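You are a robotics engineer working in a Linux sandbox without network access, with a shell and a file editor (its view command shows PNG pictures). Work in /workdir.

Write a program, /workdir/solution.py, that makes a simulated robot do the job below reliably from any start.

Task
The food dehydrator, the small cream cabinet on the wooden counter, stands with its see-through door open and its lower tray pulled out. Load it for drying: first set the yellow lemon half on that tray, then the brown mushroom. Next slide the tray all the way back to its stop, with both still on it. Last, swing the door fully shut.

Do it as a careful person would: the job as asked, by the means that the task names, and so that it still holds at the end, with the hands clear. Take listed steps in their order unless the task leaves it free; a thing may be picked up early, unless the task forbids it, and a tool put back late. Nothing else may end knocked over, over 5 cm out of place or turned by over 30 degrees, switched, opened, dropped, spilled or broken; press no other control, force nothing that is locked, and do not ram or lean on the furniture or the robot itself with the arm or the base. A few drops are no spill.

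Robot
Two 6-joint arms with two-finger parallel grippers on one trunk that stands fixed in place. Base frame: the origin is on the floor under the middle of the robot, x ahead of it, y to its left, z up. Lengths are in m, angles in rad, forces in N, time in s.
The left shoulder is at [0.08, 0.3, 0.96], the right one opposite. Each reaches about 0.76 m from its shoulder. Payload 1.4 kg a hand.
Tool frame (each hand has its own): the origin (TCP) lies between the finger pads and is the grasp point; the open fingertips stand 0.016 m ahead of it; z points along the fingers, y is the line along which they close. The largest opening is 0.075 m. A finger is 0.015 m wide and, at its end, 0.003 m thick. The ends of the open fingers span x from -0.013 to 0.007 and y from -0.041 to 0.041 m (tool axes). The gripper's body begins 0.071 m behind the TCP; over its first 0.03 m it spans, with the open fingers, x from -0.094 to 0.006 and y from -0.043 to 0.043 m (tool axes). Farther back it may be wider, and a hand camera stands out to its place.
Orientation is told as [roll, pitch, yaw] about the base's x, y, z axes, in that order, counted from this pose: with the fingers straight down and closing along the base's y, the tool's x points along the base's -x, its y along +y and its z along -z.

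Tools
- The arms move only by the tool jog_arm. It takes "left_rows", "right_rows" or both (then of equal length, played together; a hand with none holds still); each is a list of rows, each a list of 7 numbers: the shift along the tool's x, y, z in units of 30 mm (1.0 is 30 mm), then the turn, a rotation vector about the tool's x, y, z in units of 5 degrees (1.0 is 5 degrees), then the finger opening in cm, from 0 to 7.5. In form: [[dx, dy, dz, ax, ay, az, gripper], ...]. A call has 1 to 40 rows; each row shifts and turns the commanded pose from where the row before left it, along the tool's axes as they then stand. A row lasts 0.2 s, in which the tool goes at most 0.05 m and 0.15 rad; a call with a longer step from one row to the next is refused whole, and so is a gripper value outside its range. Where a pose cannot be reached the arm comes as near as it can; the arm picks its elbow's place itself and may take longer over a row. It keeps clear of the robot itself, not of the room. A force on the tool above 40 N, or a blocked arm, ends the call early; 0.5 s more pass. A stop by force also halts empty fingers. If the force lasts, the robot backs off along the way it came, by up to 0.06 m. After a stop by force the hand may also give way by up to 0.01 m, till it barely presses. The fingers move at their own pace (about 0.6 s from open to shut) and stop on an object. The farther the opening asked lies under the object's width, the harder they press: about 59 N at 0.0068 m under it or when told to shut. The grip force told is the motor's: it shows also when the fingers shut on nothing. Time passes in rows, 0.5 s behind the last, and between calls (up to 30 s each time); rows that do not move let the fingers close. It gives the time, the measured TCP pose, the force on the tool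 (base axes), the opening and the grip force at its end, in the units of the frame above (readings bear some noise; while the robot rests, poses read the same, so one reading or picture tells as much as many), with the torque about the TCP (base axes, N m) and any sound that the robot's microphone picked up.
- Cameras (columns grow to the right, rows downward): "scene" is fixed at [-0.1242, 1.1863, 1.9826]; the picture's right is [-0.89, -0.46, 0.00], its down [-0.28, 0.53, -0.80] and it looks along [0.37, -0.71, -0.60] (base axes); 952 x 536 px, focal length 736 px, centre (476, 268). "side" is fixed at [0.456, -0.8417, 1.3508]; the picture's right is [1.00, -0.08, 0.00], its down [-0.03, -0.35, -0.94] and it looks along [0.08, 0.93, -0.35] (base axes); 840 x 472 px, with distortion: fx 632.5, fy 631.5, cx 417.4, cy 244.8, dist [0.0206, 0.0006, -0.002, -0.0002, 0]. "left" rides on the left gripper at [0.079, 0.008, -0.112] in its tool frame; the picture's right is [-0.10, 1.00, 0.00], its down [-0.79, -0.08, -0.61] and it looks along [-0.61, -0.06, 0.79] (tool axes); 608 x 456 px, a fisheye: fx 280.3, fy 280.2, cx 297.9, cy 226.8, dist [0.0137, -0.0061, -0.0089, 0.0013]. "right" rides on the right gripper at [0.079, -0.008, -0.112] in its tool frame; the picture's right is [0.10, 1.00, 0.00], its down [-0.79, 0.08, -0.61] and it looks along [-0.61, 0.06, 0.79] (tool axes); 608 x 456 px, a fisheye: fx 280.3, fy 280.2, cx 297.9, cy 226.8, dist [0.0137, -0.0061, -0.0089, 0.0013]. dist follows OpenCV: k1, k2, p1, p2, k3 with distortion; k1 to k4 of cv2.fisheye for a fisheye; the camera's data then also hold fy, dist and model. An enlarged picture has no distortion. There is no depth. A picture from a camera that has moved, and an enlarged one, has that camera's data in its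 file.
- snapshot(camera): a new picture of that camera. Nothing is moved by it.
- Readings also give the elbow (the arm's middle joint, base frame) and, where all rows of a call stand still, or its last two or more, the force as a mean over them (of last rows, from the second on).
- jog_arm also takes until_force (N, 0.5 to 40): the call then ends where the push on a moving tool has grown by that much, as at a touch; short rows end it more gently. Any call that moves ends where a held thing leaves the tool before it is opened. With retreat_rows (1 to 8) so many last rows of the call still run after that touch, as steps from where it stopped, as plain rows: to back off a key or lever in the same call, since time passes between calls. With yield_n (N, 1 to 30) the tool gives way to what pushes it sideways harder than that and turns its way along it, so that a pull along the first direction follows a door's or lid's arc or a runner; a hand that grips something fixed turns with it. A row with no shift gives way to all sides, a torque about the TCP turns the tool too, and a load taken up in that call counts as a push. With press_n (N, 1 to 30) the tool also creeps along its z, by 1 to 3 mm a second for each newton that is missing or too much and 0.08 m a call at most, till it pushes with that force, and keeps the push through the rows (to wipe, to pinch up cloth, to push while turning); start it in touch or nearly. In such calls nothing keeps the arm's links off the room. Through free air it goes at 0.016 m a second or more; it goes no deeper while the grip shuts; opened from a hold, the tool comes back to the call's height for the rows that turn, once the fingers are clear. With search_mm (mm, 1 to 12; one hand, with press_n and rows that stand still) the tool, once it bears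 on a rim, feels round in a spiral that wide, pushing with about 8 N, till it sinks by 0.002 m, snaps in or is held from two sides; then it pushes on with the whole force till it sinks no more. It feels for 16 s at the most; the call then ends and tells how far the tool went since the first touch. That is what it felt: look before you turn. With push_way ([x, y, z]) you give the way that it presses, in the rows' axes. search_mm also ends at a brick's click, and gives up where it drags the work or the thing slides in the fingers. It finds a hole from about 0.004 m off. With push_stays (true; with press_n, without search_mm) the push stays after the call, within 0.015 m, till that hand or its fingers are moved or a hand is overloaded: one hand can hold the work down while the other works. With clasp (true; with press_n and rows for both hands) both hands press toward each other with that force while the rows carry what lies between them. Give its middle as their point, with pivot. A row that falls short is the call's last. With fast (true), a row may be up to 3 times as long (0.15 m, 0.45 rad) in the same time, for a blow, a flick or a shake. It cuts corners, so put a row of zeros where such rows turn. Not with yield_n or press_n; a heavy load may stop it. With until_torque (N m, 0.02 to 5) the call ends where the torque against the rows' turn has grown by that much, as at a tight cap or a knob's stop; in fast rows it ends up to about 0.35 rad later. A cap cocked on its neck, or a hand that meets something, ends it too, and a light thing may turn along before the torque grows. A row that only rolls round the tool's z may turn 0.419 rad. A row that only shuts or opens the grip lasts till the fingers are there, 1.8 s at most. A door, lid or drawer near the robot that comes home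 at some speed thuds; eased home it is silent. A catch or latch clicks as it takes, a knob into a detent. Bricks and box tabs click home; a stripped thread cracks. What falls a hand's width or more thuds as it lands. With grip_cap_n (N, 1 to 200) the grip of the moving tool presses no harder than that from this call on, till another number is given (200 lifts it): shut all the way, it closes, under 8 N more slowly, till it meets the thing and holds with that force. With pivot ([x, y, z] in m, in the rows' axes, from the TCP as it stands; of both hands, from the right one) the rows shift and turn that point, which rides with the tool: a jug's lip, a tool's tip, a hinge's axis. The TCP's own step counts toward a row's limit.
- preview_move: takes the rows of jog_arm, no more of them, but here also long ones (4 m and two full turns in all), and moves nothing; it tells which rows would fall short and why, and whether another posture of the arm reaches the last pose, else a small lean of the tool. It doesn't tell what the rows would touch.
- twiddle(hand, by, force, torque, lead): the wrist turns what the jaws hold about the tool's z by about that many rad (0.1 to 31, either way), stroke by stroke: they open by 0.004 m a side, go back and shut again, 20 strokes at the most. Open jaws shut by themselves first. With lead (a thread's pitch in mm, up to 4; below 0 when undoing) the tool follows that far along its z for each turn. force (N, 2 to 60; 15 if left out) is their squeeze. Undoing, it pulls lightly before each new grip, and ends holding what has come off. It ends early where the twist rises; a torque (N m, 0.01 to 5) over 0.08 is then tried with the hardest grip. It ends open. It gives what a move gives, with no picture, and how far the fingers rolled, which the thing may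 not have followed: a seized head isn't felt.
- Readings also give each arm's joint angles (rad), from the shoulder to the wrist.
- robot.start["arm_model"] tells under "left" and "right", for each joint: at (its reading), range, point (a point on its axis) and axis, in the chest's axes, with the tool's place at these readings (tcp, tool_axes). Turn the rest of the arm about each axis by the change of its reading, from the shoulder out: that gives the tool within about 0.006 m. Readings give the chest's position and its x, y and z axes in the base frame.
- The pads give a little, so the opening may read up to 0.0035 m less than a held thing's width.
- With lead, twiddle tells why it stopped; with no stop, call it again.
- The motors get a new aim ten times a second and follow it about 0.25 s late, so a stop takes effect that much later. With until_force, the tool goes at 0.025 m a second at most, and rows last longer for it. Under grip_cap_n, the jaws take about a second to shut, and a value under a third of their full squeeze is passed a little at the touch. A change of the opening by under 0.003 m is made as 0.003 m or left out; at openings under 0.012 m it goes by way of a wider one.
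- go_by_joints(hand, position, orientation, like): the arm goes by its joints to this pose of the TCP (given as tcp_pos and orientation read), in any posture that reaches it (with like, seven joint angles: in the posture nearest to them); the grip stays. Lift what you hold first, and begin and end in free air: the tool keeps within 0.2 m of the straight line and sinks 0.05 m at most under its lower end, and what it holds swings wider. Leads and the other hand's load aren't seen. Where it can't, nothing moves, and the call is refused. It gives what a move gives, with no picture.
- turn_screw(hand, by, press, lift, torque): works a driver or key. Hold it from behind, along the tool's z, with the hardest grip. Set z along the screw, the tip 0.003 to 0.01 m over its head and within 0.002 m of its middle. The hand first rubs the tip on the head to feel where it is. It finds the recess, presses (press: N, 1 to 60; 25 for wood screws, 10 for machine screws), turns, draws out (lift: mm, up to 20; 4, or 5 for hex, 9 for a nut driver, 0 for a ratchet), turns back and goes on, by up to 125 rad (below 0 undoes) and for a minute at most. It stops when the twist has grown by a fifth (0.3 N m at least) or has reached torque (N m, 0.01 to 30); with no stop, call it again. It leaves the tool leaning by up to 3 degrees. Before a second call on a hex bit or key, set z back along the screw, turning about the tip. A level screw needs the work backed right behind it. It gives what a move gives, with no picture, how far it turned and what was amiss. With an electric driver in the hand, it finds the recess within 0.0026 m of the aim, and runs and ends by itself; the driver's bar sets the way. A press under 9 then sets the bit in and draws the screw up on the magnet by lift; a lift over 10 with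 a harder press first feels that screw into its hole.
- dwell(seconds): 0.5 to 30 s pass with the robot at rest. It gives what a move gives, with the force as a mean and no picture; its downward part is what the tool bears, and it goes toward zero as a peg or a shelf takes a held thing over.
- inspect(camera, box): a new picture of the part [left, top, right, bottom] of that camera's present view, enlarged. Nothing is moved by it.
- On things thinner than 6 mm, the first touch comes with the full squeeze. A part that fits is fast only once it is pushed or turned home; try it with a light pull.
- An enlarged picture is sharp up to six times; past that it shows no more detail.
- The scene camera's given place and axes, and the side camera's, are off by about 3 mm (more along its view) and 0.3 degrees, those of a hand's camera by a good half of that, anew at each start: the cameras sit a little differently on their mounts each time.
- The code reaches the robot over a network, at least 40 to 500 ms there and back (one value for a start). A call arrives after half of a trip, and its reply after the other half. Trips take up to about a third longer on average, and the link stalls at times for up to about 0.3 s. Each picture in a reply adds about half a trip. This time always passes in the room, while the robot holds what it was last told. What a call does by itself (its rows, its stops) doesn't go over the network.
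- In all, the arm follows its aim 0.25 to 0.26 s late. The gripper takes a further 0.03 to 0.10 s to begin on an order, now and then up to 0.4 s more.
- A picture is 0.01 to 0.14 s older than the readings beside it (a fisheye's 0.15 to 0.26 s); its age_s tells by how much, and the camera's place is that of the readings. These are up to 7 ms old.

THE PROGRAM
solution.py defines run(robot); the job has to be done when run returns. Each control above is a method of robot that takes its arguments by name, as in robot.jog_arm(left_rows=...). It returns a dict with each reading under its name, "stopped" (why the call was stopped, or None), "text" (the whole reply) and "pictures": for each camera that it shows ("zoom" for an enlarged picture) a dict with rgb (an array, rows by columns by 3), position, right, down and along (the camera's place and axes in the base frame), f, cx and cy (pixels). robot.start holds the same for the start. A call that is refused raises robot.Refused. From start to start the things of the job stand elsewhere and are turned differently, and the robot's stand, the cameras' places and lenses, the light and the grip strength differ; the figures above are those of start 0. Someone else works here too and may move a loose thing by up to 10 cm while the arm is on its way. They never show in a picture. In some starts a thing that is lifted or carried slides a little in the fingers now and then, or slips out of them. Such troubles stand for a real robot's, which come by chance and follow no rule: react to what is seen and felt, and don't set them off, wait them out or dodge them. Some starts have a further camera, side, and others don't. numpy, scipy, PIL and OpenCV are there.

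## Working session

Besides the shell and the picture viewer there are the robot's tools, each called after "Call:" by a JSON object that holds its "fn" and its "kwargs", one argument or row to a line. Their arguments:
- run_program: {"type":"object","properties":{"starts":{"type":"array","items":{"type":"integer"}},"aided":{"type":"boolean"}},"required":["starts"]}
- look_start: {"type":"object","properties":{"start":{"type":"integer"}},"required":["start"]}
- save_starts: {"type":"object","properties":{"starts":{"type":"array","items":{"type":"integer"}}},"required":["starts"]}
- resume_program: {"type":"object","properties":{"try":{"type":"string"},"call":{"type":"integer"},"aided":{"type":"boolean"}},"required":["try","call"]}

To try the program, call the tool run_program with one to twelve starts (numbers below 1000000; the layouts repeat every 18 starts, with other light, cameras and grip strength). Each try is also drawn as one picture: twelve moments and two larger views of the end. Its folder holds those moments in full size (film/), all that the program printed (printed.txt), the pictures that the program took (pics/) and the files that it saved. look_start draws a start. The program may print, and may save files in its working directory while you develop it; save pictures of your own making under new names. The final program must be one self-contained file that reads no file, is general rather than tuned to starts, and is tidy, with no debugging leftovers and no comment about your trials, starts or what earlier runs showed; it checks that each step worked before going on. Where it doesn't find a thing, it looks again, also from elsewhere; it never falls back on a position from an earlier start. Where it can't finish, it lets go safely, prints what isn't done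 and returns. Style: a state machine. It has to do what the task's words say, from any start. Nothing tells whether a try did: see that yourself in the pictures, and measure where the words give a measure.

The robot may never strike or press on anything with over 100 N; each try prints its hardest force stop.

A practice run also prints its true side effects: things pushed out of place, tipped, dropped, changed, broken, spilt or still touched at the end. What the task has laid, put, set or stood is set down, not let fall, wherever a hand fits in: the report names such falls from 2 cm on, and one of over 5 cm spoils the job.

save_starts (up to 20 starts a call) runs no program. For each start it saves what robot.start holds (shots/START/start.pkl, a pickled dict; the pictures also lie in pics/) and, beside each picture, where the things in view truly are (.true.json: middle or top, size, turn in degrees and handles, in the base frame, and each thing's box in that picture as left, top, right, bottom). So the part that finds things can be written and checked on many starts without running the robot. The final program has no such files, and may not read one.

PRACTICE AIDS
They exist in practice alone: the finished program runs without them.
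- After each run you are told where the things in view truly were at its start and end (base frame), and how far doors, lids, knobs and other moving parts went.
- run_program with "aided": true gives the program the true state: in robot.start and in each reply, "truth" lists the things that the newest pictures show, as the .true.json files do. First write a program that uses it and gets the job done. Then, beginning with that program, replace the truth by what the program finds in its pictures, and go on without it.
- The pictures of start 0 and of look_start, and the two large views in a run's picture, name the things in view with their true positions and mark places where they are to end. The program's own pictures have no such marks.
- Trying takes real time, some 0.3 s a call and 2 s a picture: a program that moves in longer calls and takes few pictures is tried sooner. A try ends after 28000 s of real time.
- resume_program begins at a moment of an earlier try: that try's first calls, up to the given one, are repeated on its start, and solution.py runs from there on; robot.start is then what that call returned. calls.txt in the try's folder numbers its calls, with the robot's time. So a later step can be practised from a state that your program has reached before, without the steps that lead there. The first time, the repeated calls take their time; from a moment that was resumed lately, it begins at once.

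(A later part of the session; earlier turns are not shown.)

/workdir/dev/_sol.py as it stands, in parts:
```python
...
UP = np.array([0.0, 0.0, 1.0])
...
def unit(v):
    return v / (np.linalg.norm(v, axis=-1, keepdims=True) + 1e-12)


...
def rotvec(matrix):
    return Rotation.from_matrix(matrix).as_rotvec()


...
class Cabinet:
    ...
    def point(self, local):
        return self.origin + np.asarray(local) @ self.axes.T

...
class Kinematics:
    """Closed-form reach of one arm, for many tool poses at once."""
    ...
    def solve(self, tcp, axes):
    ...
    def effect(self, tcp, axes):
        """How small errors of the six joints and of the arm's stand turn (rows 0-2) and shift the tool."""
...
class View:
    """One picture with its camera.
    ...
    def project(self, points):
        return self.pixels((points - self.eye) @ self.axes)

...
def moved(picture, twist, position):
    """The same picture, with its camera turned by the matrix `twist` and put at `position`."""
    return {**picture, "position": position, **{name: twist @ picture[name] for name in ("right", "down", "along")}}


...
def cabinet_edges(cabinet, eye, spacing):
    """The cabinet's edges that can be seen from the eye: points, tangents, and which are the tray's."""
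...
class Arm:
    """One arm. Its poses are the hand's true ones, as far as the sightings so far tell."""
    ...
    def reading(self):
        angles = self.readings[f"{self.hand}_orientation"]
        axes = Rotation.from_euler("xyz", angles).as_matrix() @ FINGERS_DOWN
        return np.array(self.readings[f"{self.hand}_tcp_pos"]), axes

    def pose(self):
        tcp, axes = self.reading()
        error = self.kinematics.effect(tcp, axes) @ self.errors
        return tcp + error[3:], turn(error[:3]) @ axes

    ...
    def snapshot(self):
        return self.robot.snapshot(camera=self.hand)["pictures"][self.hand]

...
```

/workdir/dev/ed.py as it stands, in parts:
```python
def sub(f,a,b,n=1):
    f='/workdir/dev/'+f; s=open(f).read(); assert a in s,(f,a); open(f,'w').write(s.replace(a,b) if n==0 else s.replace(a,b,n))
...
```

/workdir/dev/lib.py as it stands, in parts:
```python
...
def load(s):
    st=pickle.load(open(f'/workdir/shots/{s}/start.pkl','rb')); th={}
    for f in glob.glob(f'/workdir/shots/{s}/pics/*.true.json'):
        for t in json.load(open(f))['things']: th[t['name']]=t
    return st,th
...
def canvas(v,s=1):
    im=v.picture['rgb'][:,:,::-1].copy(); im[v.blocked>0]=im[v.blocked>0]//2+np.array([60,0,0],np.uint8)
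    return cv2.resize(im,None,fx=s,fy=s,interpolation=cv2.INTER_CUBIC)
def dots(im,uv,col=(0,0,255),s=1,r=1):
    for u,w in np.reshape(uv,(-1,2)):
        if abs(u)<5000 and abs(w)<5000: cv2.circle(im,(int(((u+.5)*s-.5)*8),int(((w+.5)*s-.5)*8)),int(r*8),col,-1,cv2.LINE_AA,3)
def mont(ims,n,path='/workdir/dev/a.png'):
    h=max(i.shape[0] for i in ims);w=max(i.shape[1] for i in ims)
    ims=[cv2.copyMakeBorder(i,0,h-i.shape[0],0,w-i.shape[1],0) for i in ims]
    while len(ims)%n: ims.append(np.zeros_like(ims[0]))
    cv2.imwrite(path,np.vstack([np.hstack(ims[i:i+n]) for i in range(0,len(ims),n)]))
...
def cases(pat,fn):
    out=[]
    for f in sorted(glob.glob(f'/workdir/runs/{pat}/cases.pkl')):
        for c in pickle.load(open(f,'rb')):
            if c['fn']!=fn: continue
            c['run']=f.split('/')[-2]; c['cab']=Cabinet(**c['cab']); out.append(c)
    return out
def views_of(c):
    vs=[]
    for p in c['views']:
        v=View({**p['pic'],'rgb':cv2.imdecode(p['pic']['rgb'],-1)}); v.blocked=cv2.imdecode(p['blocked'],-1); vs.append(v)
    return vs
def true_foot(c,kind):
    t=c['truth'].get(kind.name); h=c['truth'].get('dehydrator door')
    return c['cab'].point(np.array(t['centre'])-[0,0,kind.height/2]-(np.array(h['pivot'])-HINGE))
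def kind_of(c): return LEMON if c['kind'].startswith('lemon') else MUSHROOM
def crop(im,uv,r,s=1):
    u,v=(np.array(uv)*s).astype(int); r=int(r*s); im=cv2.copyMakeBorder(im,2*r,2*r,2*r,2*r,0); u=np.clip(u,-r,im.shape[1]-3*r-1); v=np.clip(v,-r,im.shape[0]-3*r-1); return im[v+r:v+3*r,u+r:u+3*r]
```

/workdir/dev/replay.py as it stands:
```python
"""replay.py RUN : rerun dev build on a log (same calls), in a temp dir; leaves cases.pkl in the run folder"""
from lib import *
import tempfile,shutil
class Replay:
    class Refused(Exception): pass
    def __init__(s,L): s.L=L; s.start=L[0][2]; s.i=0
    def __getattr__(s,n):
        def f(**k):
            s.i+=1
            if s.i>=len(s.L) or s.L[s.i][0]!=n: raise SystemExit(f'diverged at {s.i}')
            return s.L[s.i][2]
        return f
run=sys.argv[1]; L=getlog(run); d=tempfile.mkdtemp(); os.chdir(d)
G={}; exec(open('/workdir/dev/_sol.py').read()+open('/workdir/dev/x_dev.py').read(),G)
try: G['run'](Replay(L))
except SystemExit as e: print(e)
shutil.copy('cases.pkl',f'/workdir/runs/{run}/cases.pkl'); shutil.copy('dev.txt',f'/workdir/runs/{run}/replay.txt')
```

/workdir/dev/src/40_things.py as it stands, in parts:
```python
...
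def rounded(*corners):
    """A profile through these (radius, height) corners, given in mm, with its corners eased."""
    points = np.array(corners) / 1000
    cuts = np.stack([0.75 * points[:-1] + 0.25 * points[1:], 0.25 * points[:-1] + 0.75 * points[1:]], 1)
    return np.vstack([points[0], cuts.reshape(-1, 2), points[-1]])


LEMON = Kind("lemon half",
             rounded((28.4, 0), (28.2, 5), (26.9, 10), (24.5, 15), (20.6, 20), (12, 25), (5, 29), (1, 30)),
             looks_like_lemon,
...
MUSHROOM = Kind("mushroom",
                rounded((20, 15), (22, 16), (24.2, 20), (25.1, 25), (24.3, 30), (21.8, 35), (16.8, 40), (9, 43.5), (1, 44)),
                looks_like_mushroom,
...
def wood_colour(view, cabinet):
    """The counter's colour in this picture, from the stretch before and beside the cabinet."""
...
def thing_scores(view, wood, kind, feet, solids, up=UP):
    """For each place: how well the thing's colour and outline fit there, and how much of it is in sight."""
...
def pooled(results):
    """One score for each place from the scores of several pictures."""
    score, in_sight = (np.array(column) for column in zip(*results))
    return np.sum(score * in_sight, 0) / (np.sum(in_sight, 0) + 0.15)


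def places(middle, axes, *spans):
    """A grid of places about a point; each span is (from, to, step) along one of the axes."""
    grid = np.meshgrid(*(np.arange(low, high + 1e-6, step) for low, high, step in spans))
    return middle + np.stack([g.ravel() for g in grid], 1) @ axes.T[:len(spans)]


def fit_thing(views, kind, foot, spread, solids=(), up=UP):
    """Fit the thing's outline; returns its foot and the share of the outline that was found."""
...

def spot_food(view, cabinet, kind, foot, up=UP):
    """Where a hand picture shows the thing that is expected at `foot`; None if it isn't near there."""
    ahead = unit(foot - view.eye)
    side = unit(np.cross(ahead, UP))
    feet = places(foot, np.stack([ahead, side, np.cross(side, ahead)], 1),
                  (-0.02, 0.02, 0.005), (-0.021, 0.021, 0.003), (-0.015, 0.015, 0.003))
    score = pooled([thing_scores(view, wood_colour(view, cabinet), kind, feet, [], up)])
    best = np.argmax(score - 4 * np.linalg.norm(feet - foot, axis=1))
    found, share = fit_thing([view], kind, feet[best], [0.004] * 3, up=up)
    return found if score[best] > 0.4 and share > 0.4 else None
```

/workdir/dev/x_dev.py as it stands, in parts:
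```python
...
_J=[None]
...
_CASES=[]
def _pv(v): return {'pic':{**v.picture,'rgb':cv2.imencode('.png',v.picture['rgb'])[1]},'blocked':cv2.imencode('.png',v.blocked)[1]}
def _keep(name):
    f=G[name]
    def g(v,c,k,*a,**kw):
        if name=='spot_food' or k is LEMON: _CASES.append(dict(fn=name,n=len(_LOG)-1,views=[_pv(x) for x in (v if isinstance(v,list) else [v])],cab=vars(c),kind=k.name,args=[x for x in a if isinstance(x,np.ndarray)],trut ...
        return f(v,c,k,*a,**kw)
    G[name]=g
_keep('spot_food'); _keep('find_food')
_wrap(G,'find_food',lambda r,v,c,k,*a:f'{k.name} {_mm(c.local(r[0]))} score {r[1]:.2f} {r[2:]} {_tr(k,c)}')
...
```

View /workdir/dev/a.png

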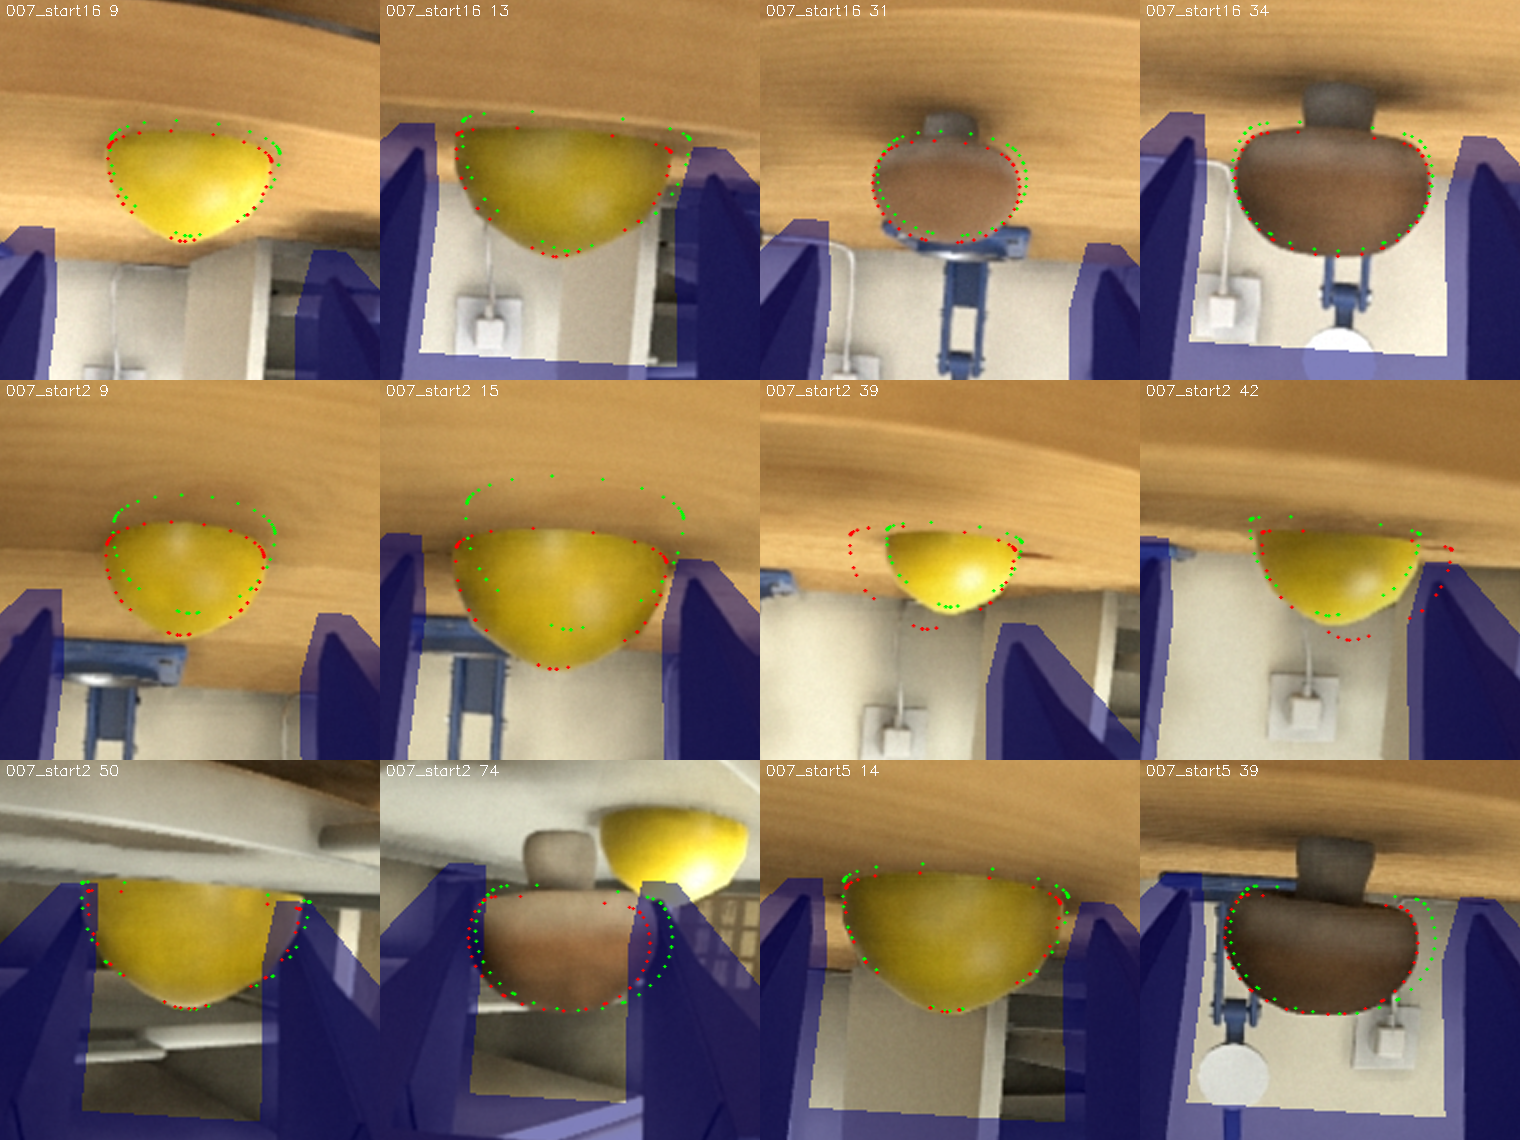

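```bash
cd /workdir/dev; cat > ed1.py <<'E'
from ed import *
sub('40_things.py',"rounded((28.4, 0), (28.2, 5), (26.9, 10), (24.5, 15), (20.6, 20), (12, 25), (5, 29), (1, 30))","rounded((27.4, 0), (27.2, 5), (25.9, 10), (23.6, 14.7), (19.8, 19.5), (11.5, 24.5), (4.8, 28.3), (1, 29.3))")
sub('40_things.py',"rounded((20, 15), (22, 16), (24.2, 20), (25.1, 25), (24.3, 30), (21.8, 35), (16.8, 40), (9, 43.5), (1, 44))","rounded((19.3, 15), (21.2, 16), (23.4, 20), (24.2, 25), (23.4, 30), (21, 35), (16, 39.5), (8.6, 42.8), (1, 43.3))")
E
cat ed.py; python3 ed1.py; cat > t_spot2.py <<'E'
from lib import *
last=None
for c in cases(sys.argv[1],'spot_food'):
    if last and last[0]==c['run'] and c['n']-last[1]==1: last=(c['run'],c['n']); continue
    last=(c['run'],c['n'])
    v=views_of(c)[0]; k=kind_of(c); foot=c['args'][0]; up=c['args'][1] if len(c['args'])>1 else UP; t=true_foot(c,k)
    if c['held']: k=replace(k,profile=k.profile*[min((c['width']+0.0015)/k.width,1),1])
    ahead=unit(foot-v.eye); side=unit(np.cross(ahead,UP)); A=np.stack([ahead,side,np.cross(side,ahead)],1)
    feet=places(foot,A,(-0.02,0.02,0.005),(-0.021,0.021,0.003),(-0.015,0.015,0.003))
    score=pooled([thing_scores(v,wood_colour(v,c['cab']),k,feet,[],up)]); b=np.argmax(score-4*np.linalg.norm(feet-foot,axis=1))
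    f,share=fit_thing([v],k,feet[b],[0.004]*3,up=up)
    s2=pooled([thing_scores(v,wood_colour(v,c['cab']),k,f[None],[],up)])[0]
    print(c['run'][4:],c['n'],k.name[:5],'H' if c['held'] else ' ',f'{score[b]:.2f} {s2:.2f} share {share:.2f}',((f-t)@A*1000).round(0))
E
python3 t_spot2.py '007*'
```

```text
def sub(f,a,b,n=1):
    f='/workdir/dev/'+f; s=open(f).read(); assert a in s,(f,a); open(f,'w').write(s.replace(a,b) if n==0 else s.replace(a,b,n))
def between(f,a,b,new):
    f='/workdir/dev/'+f; s=open(f).read(); i=s.index(a); j=s.index(b,i) if b else len(s); open(f,'w').write(s[:i]+new+s[j:])
start16 9 lemon   0.89 0.94 share 0.98 [6. 2. 3.]
start16 13 lemon   0.89 0.91 share 0.98 [8. 3. 3.]
start16 16 lemon H 0.93 0.94 share 1.00 [7. 3. 4.]
start16 19 lemon H 0.94 0.93 share 0.95 [ 3.  4. -0.]
start16 31 mushr   0.84 0.84 share 0.95 [2. 2. 3.]
start16 34 mushr   0.86 0.86 share 0.95 [ 4. -0.  3.]
start16 36 mushr H 0.84 0.86 share 0.88 [ 4. -1.  3.]
start2 9 lemon   0.95 0.95 share 1.00 [4. 3. 9.]
start2 15 lemon   0.94 0.94 share 0.95 [ 4.  3. 12.]
start2 18 lemon H 0.94 0.94 share 1.00 [ 3.  2. 11.]
start2 20 lemon H 0.39 0.42 share 0.35 [-5. -3. 23.]
start2 24 lemon H 0.00 0.00 share 0.44 [ 182. -228.   72.]
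start2 39 lemon   0.51 0.50 share 0.48 [-43.  13.   2.]
start2 42 lemon   0.75 0.60 share 0.63 [-21.  -6.   5.]
start2 44 lemon   0.85 0.89 share 1.00 [10. -3.  5.]
start2 46 lemon   0.91 0.92 share 0.90 [10. -1.  6.]
start2 48 lemon H 0.94 0.90 share 0.87 [ 8. -3.  5.]
start2 50 lemon H 0.94 0.95 share 0.95 [10.  0.  2.]
start2 66 mushr   0.74 0.73 share 0.85 [3. 2. 3.]
start2 69 mushr   0.78 0.75 share 0.80 [2. 2. 2.]
start2 72 mushr H 0.75 0.75 share 0.86 [1. 1. 1.]
start2 74 mushr H 0.74 0.71 share 0.79 [9. 3. 4.]
start2 101 lemon   0.62 0.44 share 0.63 [-0. -7. 10.]
start2 101 mushr   0.74 0.66 share 1.00 [-1.  1. -1.]
start5 10 lemon   0.93 0.94 share 0.97 [6. 1. 2.]
start5 14 lemon   0.92 0.92 share 0.88 [7. 1. 2.]
start5 17 lemon H 0.94 0.93 share 0.88 [ 6. -1.  2.]
start5 21 lemon H 0.95 0.93 share 0.77 [ 5.  3. -1.]
start5 35 mushr   0.71 0.75 share 0.95 [6. 0. 4.]
start5 39 mushr   0.80 0.77 share 0.80 [8. 3. 3.]
start5 41 mushr H 0.69 0.65 share 0.81 [14.  2.  4.]
start9 9 lemon   0.93 0.94 share 0.97 [5. 2. 2.]
start9 12 lemon   0.93 0.93 share 0.90 [4. 2. 2.]
start9 15 lemon H 0.94 0.93 share 0.91 [ 2. -1.  2.]
start9 20 lemon H 0.94 0.94 share 1.00 [ 5.  1. -1.]
start9 32 mushr   0.72 0.71 share 0.90 [3. 2. 1.]
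start9 35 mushr   0.68 0.66 share 0.80 [3. 1. 0.]
start9 37 mushr H 0.71 0.66 share 0.76 [8. 1. 2.]Traceback (most recent call last):
  File "/workdir/dev/ed1.py", line 2, in <module>
    sub('40_things.py',"rounded((28.4, 0), (28.2, 5), (26.9, 10), (24.5, 15), (20.6, 20), (12, 25), (5, 29), (1, 30))","rounded((27.4, 0), (27.2, 5), (25.9, 10), (23.6, 14.7), (19.8, 19.5), (11.5, 24.5), (4.8, 28.3), (1, 29.3))")
    ~~~^^^^^^^^^^^^^^^^^^^^^^^^^^^^^^^^^^^^^^^^^^^^^^^^^^^^^^^^^^^^^^^^^^^^^^^^^^^^^^^^^^^^^^^^^^^^^^^^^^^^^^^^^^^^^^^^^^^^^^^^^^^^^^^^^^^^^^^^^^^^^^^^^^^^^^^^^^^^^^^^^^^^^^^^^^^^^^^^^^^^^^^^^^^^^^^^^^^^^^^^^^^^^^^^^^^^^^^^^^^^^^
  File "/workdir/dev/ed.py", line 2, in sub
    f='/workdir/dev/'+f; s=open(f).read(); assert a in s,(f,a); open(f,'w').write(s.replace(a,b) if n==0 else s.replace(a,b,n))
                           ~~~~^^^
FileNotFoundError: [Errno 2] No such file or directory: '/workdir/dev/40_things.py'
```

```bash
cd /workdir/dev; sed -i "s#f='/workdir/dev/'+f;#f='/workdir/dev/'+('src/' if f[0].isdigit() else '')+f;#" ed.py; python3 ed1.py; cd /workdir; cat > solution.py <<'E'
import numpy as np
from scipy.spatial.transform import Rotation as Rt
def run(robot):
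    S={}
    def jog(rows,**k): S.update(robot.jog_arm(right_rows=[list(map(float,r)) for r in rows],**k))
    def R(): return Rt.from_euler('xyz',S['right_orientation']).as_matrix()@np.diag([-1,1,-1.])
    def mv(d,w,n=4): jog([[*(np.array(d)@R()/0.03/n),0,0,0,w]]*n)
    def pics():
        r=robot.snapshot(camera='right'); print([(t['name'],t['centre'],t.get('tilt'),t.get('yaw')) for t in r['truth'] if t['name'] in('mushroom',)])
    jog([[0]*6+[0]]*2,grip_cap_n=2); print(S['right_grip_width'],S['right_gripper_force'])
    mv([0,0,0.05],0); pics()
    jog([[0,0,0,0,0,1,0]]*6); pics()
    jog([[0]*6+[7.5]]*2); jog([[0,0,0,0,0,-1,7.5]]*6); pics()
    mv([-0.08,0,0.0],7.5); pics()
    mv([-0.06,0,0.09],7.5,6); pics()
    robot.snapshot(camera='scene'); robot.snapshot(camera='side')
E
```

```text
(no output)
```

Call:
{"fn": "resume_program", "kwargs": {
  "try": "007_start5",
  "call": 39,
  "aided": true
}}

```text
start 5: the program ran to its end; ended at 98 s after 14 calls; force stops 0; side effects: none; picture: runs/013_start5/film.png
truly, at the start (base frame, m): lemon half middle [0.616, -0.079, 0.915], turned 55.0 degrees; lower dehydrator tray mesh top [0.69, 0.13, 0.943], turned -90.0 degrees; mushroom middle [0.568, -0.248, 0.922], turned 50.0 degrees; lower dehydrator tray middle [0.687, 0.13, 0.943], slid to 0.16 (shut 0.0, open 0.17); dehydrator door middle [0.576, 0.311, 1.0], turned to 108.0 degrees (shut 0.0, open 110.0); empty ginger ale can middle [0.6, -0.335, 0.944], turned -90.0 degrees; empty lemonade can middle [0.61, -0.42, 0.944], turned -90.0 degrees; tumble dryer start button middle [0.501, 0.515, 0.76], slid to -0.0 (shut 0.0, open 0.002); rechargeable battery middle [0.68, -0.55, 0.907], turned -90.0 degrees; tumble dryer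 power button middle [0.501, 0.62, 0.76], slid to -0.0 (shut 0.0, open 0.002); rechargeable battery middle [0.692, -0.59, 0.907], turned -81.0 degrees; rechargeable battery middle [0.68, -0.63, 0.907], turned -72.0 degrees
truly, at the end (base frame, m): lemon half middle [0.654, 0.106, 0.959], turned 68.0 degrees; lower dehydrator tray mesh top [0.69, 0.13, 0.943], turned -90.0 degrees; mushroom middle [0.575, -0.25, 0.92], turned 25.0 degrees; lower dehydrator tray middle [0.687, 0.13, 0.943], slid to 0.16 (shut 0.0, open 0.17); dehydrator door middle [0.576, 0.311, 1.0], turned to 108.0 degrees (shut 0.0, open 110.0); empty ginger ale can middle [0.6, -0.335, 0.944], turned -90.0 degrees; empty lemonade can middle [0.61, -0.42, 0.944], turned -90.0 degrees; tumble dryer start button middle [0.501, 0.515, 0.76], slid to -0.0 (shut 0.0, open 0.002); tumble dryer power button middle [0.501, 0.62, 0.76], slid to -0.0 (shut 0.0, open 0.002); dehydrator dial middle [0.709, 0.04, 1.13], turned to 0.0 degrees (shut 0.0, open 180.0); rechargeable battery middle [0.68, -0.55, 0.907], turned -90.0 degrees
truly, parts that move: lower dehydrator tray slides from 0 (shut) to 170 (open) mm: 160 at the start, 160 to 160 on the way, 160 at the end; dehydrator door turns from 0 (shut) to 110 (open) degrees: 108 at the start, 108 to 108 on the way, 108 at the end; tumble dryer start button slides from 0 (shut) to 2 (open) mm: -0 at the start, -0 to -0 on the way, -0 at the end; tumble dryer power button slides from 0 (shut) to 2 (open) mm: -0 at the start, -0 to -0 on the way, -0 at the end; dehydrator dial turns from 0 (shut) to 180 (open) degrees: 0 at the start, 0 to 0 on the way, 0 at the end; charger switch turns from -7 (shut) to 7 (open) degrees: -7 at the start, -7 to -7 on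 the way, -7 at the end; left charger contact slides from 0 (shut) to 7 (open) mm: -0 at the start, -0 to -0 on the way, -0 at the end
0.0473 2.7
[('mushroom', [0.568, -0.245, 0.961], 1, 51.0)]
[('mushroom', [0.569, -0.243, 0.964], 25, 33.0)]
[('mushroom', [0.575, -0.25, 0.92], 45, 25.0)]
[('mushroom', [0.575, -0.25, 0.92], 45, 25.0)]
[('mushroom', [0.575, -0.25, 0.92], 45, 25.0)]
```

```bash
cd /workdir/dev; ls ../runs/013_start5/pics; python3 - <<'E'
from lib import *
f=sorted(glob.glob('/workdir/runs/013_start5/pics/*.png')); ims=[]
for p in f:
    im=cv2.imread(p); j=json.load(open(p[:-4]+'.json'))
    if 'right' in p: ims.append(im[60:400,100:500])
    else:
        v=View({**j,'rgb':im}); ims.append(cv2.resize(crop(im,v.project(np.array([0.575,-0.25,0.92])),42),(340,340),interpolation=cv2.INTER_CUBIC))
mont(ims[-6:],3)
E
```

```text
053_right.json
053_right.png
056_right.json
056_right.png
059_right.json
059_right.png
062_right.json
062_right.png
064_right.json
064_right.png
067_right.json
067_right.png
068_scene.json
068_scene.png
069_side.json
069_side.png
```

View /workdir/dev/a.png

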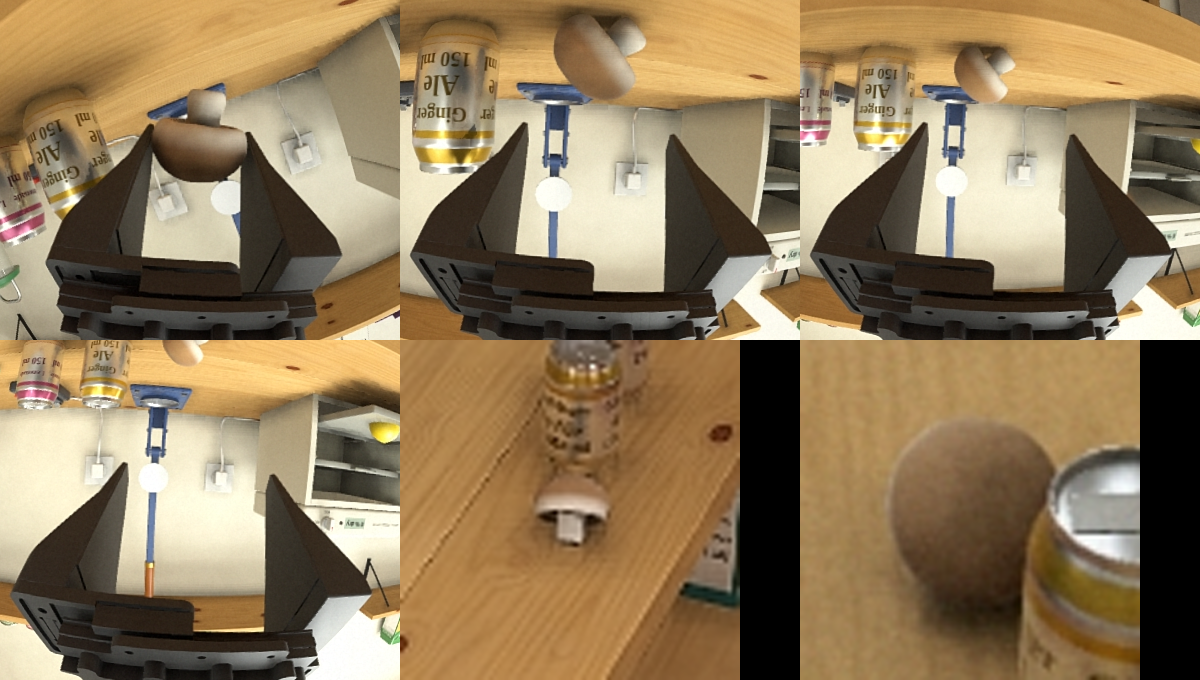

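```bash
cd /workdir/dev; grep -n "sight_cabinet\|^[a-z]\|thud\|click" ../runs/007_start2/dev.txt | tail -32 | cut -c1-170; sed -n '/^push_tray/,/^swing_door/p' ../runs/007_start2/dev.txt | grep follow | cut -c1-140; ls ../runs/007_start2/pics/*.png | tail -12
```

```text
28:carry t=46.0
33:set_down t=59.2 spot [-76.8  -9.3  43. ] [28.6 56.5] merit 18 foot [ 5.9  0.9 18.8]
34:    sight_cabinet #24 share 0.70 shift [ -9.7   2.1 -14.3] turn [ 0.8  1.6 -0.9] tray 155.5 true 0.16
43:survey t=70.2
45:    sight_cabinet #33 share 0.89 shift [7.6 2.2 8. ] turn [-0.4 -2.5  0.6] tray 156.9 true 0.16
49:approach t=76.3
53:take t=92.5 grasp [ 2.7 60. ] app [-38.8  -1.9  38.9] merit 24
54:    sight_cabinet #39 share 0.76 shift [-2.8  0.4 -2.3] turn [-0.3  0.1 -0. ] tray 157.1 true 0.16
65:recover t=106.3
66:carry t=106.3
69:set_down t=117.5 spot [-77.9  -9.3  43. ] [28.7 60.3] merit 21 foot [11.1  0.9 16.2]
70:    sight_cabinet #50 share 0.67 shift [  1.   -5.5 -10.2] turn [ 0.2  1.  -1.2] tray 157.5 true 0.16
81:survey t=130.5
83:    sight_cabinet #61 share 0.89 shift [0.8 3.6 6.6] turn [ 0.1 -1.   1.2] tray 157.2 true 0.16
87:approach t=136.6
90:take t=150.3 grasp [-13.  55.] app [-37.9   8.7  38.9] merit 24
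91:    sight_cabinet #66 share 0.82 shift [-1.1  0.2  0.7] turn [ 0.2 -0.3  0.4] tray 157.4 true 0.16
98:carry t=161.1
101:set_down t=172.2 spot [-95.2 -84.   43. ] [47.3 55.2] merit 20 foot [20.9 -0.3 17.4]
102:    sight_cabinet #74 share 0.83 shift [ 1.2 -6.  -5.5] turn [-0.8  0.7 -0.6] tray 157.7 true 0.16
113:survey t=185.4
115:    sight_cabinet #85 share 0.91 shift [1.7 2.3 3.5] turn [ 0.5 -0.6  0.1] tray 157.0 true 0.16
119:push_tray t=191.0
122:    sight_cabinet #90 share 0.67 shift [-7.6 -0.4 -4.4] turn [-0.9  0.1  0.5] tray 158.6 true 0.16
133:    sight_cabinet #101 share 0.59 shift [ 1.2 -0.7 -0. ] turn [-0.   0.2 -0.9] tray 3.5 true 0.0
137:swing_door t=232.0
140:    sight_cabinet #105 share 0.93 shift [-6.6  2.4  3.2] turn [-0.7 -0.3 -0.3] tray 3.2 true 0.0
142:    ! 107 {'heard': 'click'}
153:check_door t=271.9
154:    sight_cabinet #117 share 0.83 shift [ 2.  -0.2 -0.3] turn [ 0.1 -0.6 -0.6] tray 3.5 true 0.0
155:    sight_cabinet #118 share 0.82 shift [4.8 3.3 0.6] turn [ 0.7 -0.9  0.4] tray 3.5 true 0.0
157:end 271.9
    follow #89 r at [-185.6  -77.3   45.8] [-0.5 69.4] miss [-1.3  0.2 -3.3] F [-3.1 -2.3  0.7] w 6.8 f 0.0
    follow #91 r at [-170.8  -77.5   48. ] [-0.5 70.1] miss [ 0.1 -0.  -1. ] F [-3.7 -1.8  0.6] w 6.8 f 0.1
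    follow #92 r at [-10.  -67.8  54.1] [ 1.4 70.2] miss [-4.7  9.7  5. ] F [-10.7  -3.    0.4] w 6.8 f 0.1
    follow #93 r at [ -6.2 -68.2  54.4] [ 1.4 70.1] miss [-3.8  9.3  5.3] F [-10.5  -3.7  -0.1] w 6.8 f 0.3
    follow #94 r at [ -3.  -68.3  54.4] [ 1.4 70.1] miss [-3.6  9.2  5.3] F [-10.6  -2.8   0.2] w 6.8 f 0.3
    follow #95 r at [  0.2 -67.5  54.5] [ 1.4 70.1] miss [-3.4 10.   5.4] F [-9.4 -1.2 -0.1] w 6.8 f 0.3
    follow #96 r at [  3.  -68.3  54.3] [ 1.4 70.1] miss [-3.6  9.2  5.2] F [-12.8  -4.5   0. ] w 6.8 f 0.3
    follow #97 r at [  4.6 -67.1  54.4] [ 1.6 69.7] miss [-5.  10.4  5.4] F [-10.7  -3.3   2.2] w 7.0 f 0.6
    follow #98 r at [  5.2 -66.9  54.8] [ 1.5 69.1] miss [-7.4 10.6  5.7] F [-14.   -3.8   2.6] w 7.0 f 0.2
    follow #99 r at [  5.8 -66.6  55.1] [ 1.4 68.4] miss [-9.8 10.9  6. ] F [-14.1  -3.2   3.7] w 7.0 f 0.9
    follow #100 r at [-57.7 -77.2  44.1] [ 0.  69.5] miss [-0.4  0.2 -5. ] F [ 2.8  1.6 -0.8] w 6.8 f 0.1
    follow #102 r at [-300.3 -261.2  175.4] [10.  42.9] miss [-0.3 -1.2  5.4] F [-0.1  0.3 -3. ] w 6.8 f 0.1
../runs/007_start2/pics/091_right.png
../runs/007_start2/pics/094_right.png
../runs/007_start2/pics/106_right.png
../runs/007_start2/pics/107_zoom.png
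../runs/007_start2/pics/109_zoom.png
../runs/007_start2/pics/113_right.png
../runs/007_start2/pics/125_right.png
../runs/007_start2/pics/131_left.png
../runs/007_start2/pics/144_left.png
../runs/007_start2/pics/146_right.png
../runs/007_start2/pics/147_zoom.png
../runs/007_start2/pics/148_zoom.png
```

```bash
cd /workdir/dev; python3 - <<'E'
s=open('x_dev.py').read()
s=s.replace("_keep('spot_food');","""_sight0=Arm.sight
def _sight(a,view,cab,*x,**k):
    before=a.pose(); r=_sight0(a,view,cab,*x,**k)
    _CASES.append(dict(fn='sight',n=len(_LOG)-1,views=[_pv(view)],cab=vars(cab),hand=a.hand,base=a.kinematics.base,reading=a.reading(),before=before,pose=a.pose(),ok=r is not None,held=_J[0].load is not None,truth=dict(_TRUTH),drag=a.drag.copy(),width=a.width))
    return r
Arm.sight=_sight
_keep('spot_food');""")
open('x_dev.py','w').write(s)
E
# replay with the profile of the time
cp src/40_things.py /tmp/40.py; python3 - <<'E'
import sys; sys.path.insert(0,'/workdir/dev')
from ed import *
sub('40_things.py',"rounded((27.4, 0), (27.2, 5), (25.9, 10), (23.6, 14.7), (19.8, 19.5), (11.5, 24.5), (4.8, 28.3), (1, 29.3))","rounded((28.4, 0), (28.2, 5), (26.9, 10), (24.5, 15), (20.6, 20), (12, 25), (5, 29), (1, 30))")
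sub('40_things.py',"rounded((19.3, 15), (21.2, 16), (23.4, 20), (24.2, 25), (23.4, 30), (21, 35), (16, 39.5), (8.6, 42.8), (1, 43.3))","rounded((20, 15), (22, 16), (24.2, 20), (25.1, 25), (24.3, 30), (21.8, 35), (16.8, 40), (9, 43.5), (1, 44))")
E
((for r in 007_start2 007_start5; do python3 replay.py $r; done) & (sleep 3; for r in 007_start9 007_start16; do python3 replay.py $r; done); wait) | grep -v "no free\|stopped"; cp /tmp/40.py src/40_things.py
cat > t_sag.py <<'E'
from lib import *
K=Kinematics(load(0)[0],'right')
for c in cases(sys.argv[1],'sight'):
    if not c['ok']: continue
    K.base=c['base']; (p,R),(P,A)=c['reading'],c['pose']; J=K.effect(p,R)[:,:6]; e=np.r_[rotvec(A@R.T),P-p]
    at=K.solve(p,R); out=np.cross(at.sideways,UP); h=at.wrist+0.06*R[:,2]
    print(c['run'][4:],c['hand'][0],f"{c['n']:3d}",'H' if c['held'] else ' ',np.degrees(np.linalg.solve(J,e)).round(1),(e[3:]*1000).round(0),'pitch',round(np.degrees(e[:3]@at.sideways),1),'lever',np.round([(h-x)@out for x in (at.shoulder,at.elbow,at.knuckle)],2),c['drag'][1:4].round(0))
E
python3 t_sag.py '007*'
```

```text
Not done.
Not done.
Not done.
start16 r   4   [-1.1 -1.   0.6 -0.7 -2.9 -4.1] [-1. -3.  5.] pitch -1.5 lever [0.35 0.33 0.09] [-1. -1. -1.]
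start16 r   9   [-1.3 -0.6  0.7 -1.2 -3.  -4.3] [ 1. -6.  4.] pitch -0.9 lever [0.41 0.34 0.11] [ 1.  1. -1.]
start16 r  19 H [-1.3 -1.6  3.8 -2.6 -3.3 -3.7] [ 1. -9. -3.] pitch -0.1 lever [0.59 0.37 0.12] [-1. -1.  1.]
start16 r  26   [-1.4 -0.8  0.8 -1.2 -3.3 -4.2] [ 1. -3.  3.] pitch -1.4 lever [0.35 0.34 0.09] [-1.  1.  1.]
start16 r  31   [-1.5 -0.8  0.8 -1.3 -3.7 -4.5] [-0. -6.  5.] pitch -1.0 lever [0.44 0.35 0.11] [ 1. -1. -1.]
start2 r   4   [-0.7 -3.7  1.8 -1.1 -1.6  0.5] [-8. -1. 13.] pitch -3.1 lever [0.3  0.34 0.09] [-1.  1. -1.]
start2 r   9   [-1.4 -3.9  2.8 -0.8 -2.4 -0.5] [-8. -6. 19.] pitch -1.9 lever [0.48 0.34 0.09] [ 1. -1. -1.]
start2 r  24 H [-0.3 -7.9 13.4 -6.3 -1.7  1.9] [-15.  -6.   8.] pitch -0.9 lever [0.58 0.36 0.11] [ 1. -1.  1.]
start2 r  33   [-0.8 -4.1  2.5 -1.6 -1.8  0.4] [-8. -2. 13.] pitch -3.3 lever [0.32 0.33 0.09] [-1.  1.  1.]
start2 r  39   [-0.8 -4.   4.  -3.1 -1.7  0.3] [-9. -3. 14.] pitch -3.2 lever [0.4  0.34 0.11] [-1.  1. -1.]
start2 r  50 H [-0.3 -7.2 13.4 -8.5 -0.6  1.8] [-10.  -6.   6.] pitch -2.3 lever [0.57 0.36 0.11] [ 1. -1.  1.]
start2 r  61   [-0.7 -4.2  3.1 -2.2 -1.6  0.6] [-8. -1. 11.] pitch -3.3 lever [0.32 0.34 0.09] [-1.  1.  1.]
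start2 r  66   [-2.2 -4.3  3.8 -3.1 -3.2 -0.3] [-9. -6. 13.] pitch -3.6 lever [0.36 0.34 0.1 ] [ 1.  1. -1.]
start2 r  74 H [-1.  -8.4 15.  -9.1 -1.4  0.4] [-9. -9.  9.] pitch -2.4 lever [0.55 0.34 0.1 ] [ 1. -1.  1.]
start2 r  85   [-1.1 -4.1  3.  -2.1 -1.9  0.5] [-8. -3. 10.] pitch -3.2 lever [0.32 0.33 0.09] [-1. -1.  1.]
start2 r  90   [ 0.4 -4.2  6.4 -4.8 -0.7  0.4] [-17.  -4.  10.] pitch -2.9 lever [0.43 0.32 0.11] [ 1. -1. -1.]
start2 r 101   [ 0.  -4.9  8.8 -6.4 -0.3  0.6] [-15.  -6.  10.] pitch -2.7 lever [0.55 0.35 0.12] [-1.  1. -1.]
start2 l 105   [ 0.7 -1.2  1.3  0.   1.2  0.2] [-7.  2.  3.] pitch -0.1 lever [0.41 0.32 0.07] [ 1. -1. -1.]
start2 l 117   [ 0.5 -1.3  1.2 -0.7  1.4  0.4] [-3. -0.  1.] pitch -0.8 lever [0.26 0.34 0.09] [-1.  1.  1.]
start2 r 118   [-0.6 -3.8  3.9 -3.7 -1.4  0.3] [-4. -0.  6.] pitch -3.6 lever [0.32 0.33 0.09] [-1. -1.  1.]
start5 r   4   [-0.  -0.4 -0.1  0.4 -0.1 -3.6] [-1. -3.  2.] pitch 0.7 lever [0.34 0.33 0.09] [ 1. -1. -1.]
start5 r  10   [ 0.3  0.5 -0.9  0.5  0.  -3.4] [ 2.  1. -0.] pitch 0.2 lever [0.47 0.35 0.1 ] [ 1.  1. -1.]
start5 r  21 H [-0.3  0.6 -0.6  0.6 -0.7 -4.2] [ 2. -4. -6.] pitch 0.7 lever [0.6  0.38 0.12] [-1. -1.  1.]
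start5 r  29   [ 0.   0.1 -0.5  0.2 -0.4 -4. ] [ 1. -2.  2.] pitch 0.6 lever [0.33 0.34 0.09] [-1.  1.  1.]
start5 r  35   [ 0.   0.3 -1.1  0.6 -0.  -3.8] [ 3. -2.  3.] pitch -0.2 lever [0.37 0.35 0.12] [-0. -1. -1.]
start9 r   4   [-0.6 -1.7  0.5  0.2  0.4  1.2] [-3. -6.  5.] pitch -1.1 lever [0.27 0.33 0.09] [-1. -1. -1.]
start9 r   9   [-0.6 -1.6  2.1 -1.6 -0.   1.2] [-3. -4.  4.] pitch -1.4 lever [0.45 0.34 0.09] [ 1. -1. -1.]
start9 r  20 H [ 0.  -3.5  7.5 -4.5  1.2  2.5] [-4. -4. -3.] pitch -0.6 lever [0.57 0.36 0.11] [-1. -1.  1.]
start9 r  27   [-0.1 -1.7  1.1 -0.5  0.6  1.5] [-3. -3.  3.] pitch -1.3 lever [0.27 0.33 0.09] [-1. -1.  1.]
start9 r  32   [-1.3 -1.6  1.  -0.5 -0.6  1.2] [-3. -5.  4.] pitch -1.1 lever [0.3  0.35 0.11] [ 1.  1. -1.]
```

```bash
cd /workdir/dev; cat > t_tray.py <<'E'
from lib import *
ims=[]
for c in cases('007_start2','sight'):
    if c['n'] not in (85,101,105,118): continue
    v=views_of(c)[0]; (p,R),(P,A)=c['before'],c['pose']; T=A@R.T; b=v.blocked; v=View(moved(v.picture,T,P+T@(v.eye-p))); v.blocked=b
    cab=replace(c['cab'],tray_out=c['truth']['lower dehydrator tray']['now']); pts,_,on=cabinet_edges(cab,v.eye,0.012); s=3; im=canvas(v,s)
    dots(im,v.project(pts[~on]),(0,255,0),s,1.2); dots(im,v.project(pts[on]),(0,0,255),s,1.2)
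    ims.append(crop(im,v.project(cab.point([cab.tray_front,0,0.05])),125,s)[100:650])
mont(ims,2)
E
python3 t_tray.py
```

```text
(no output)
```

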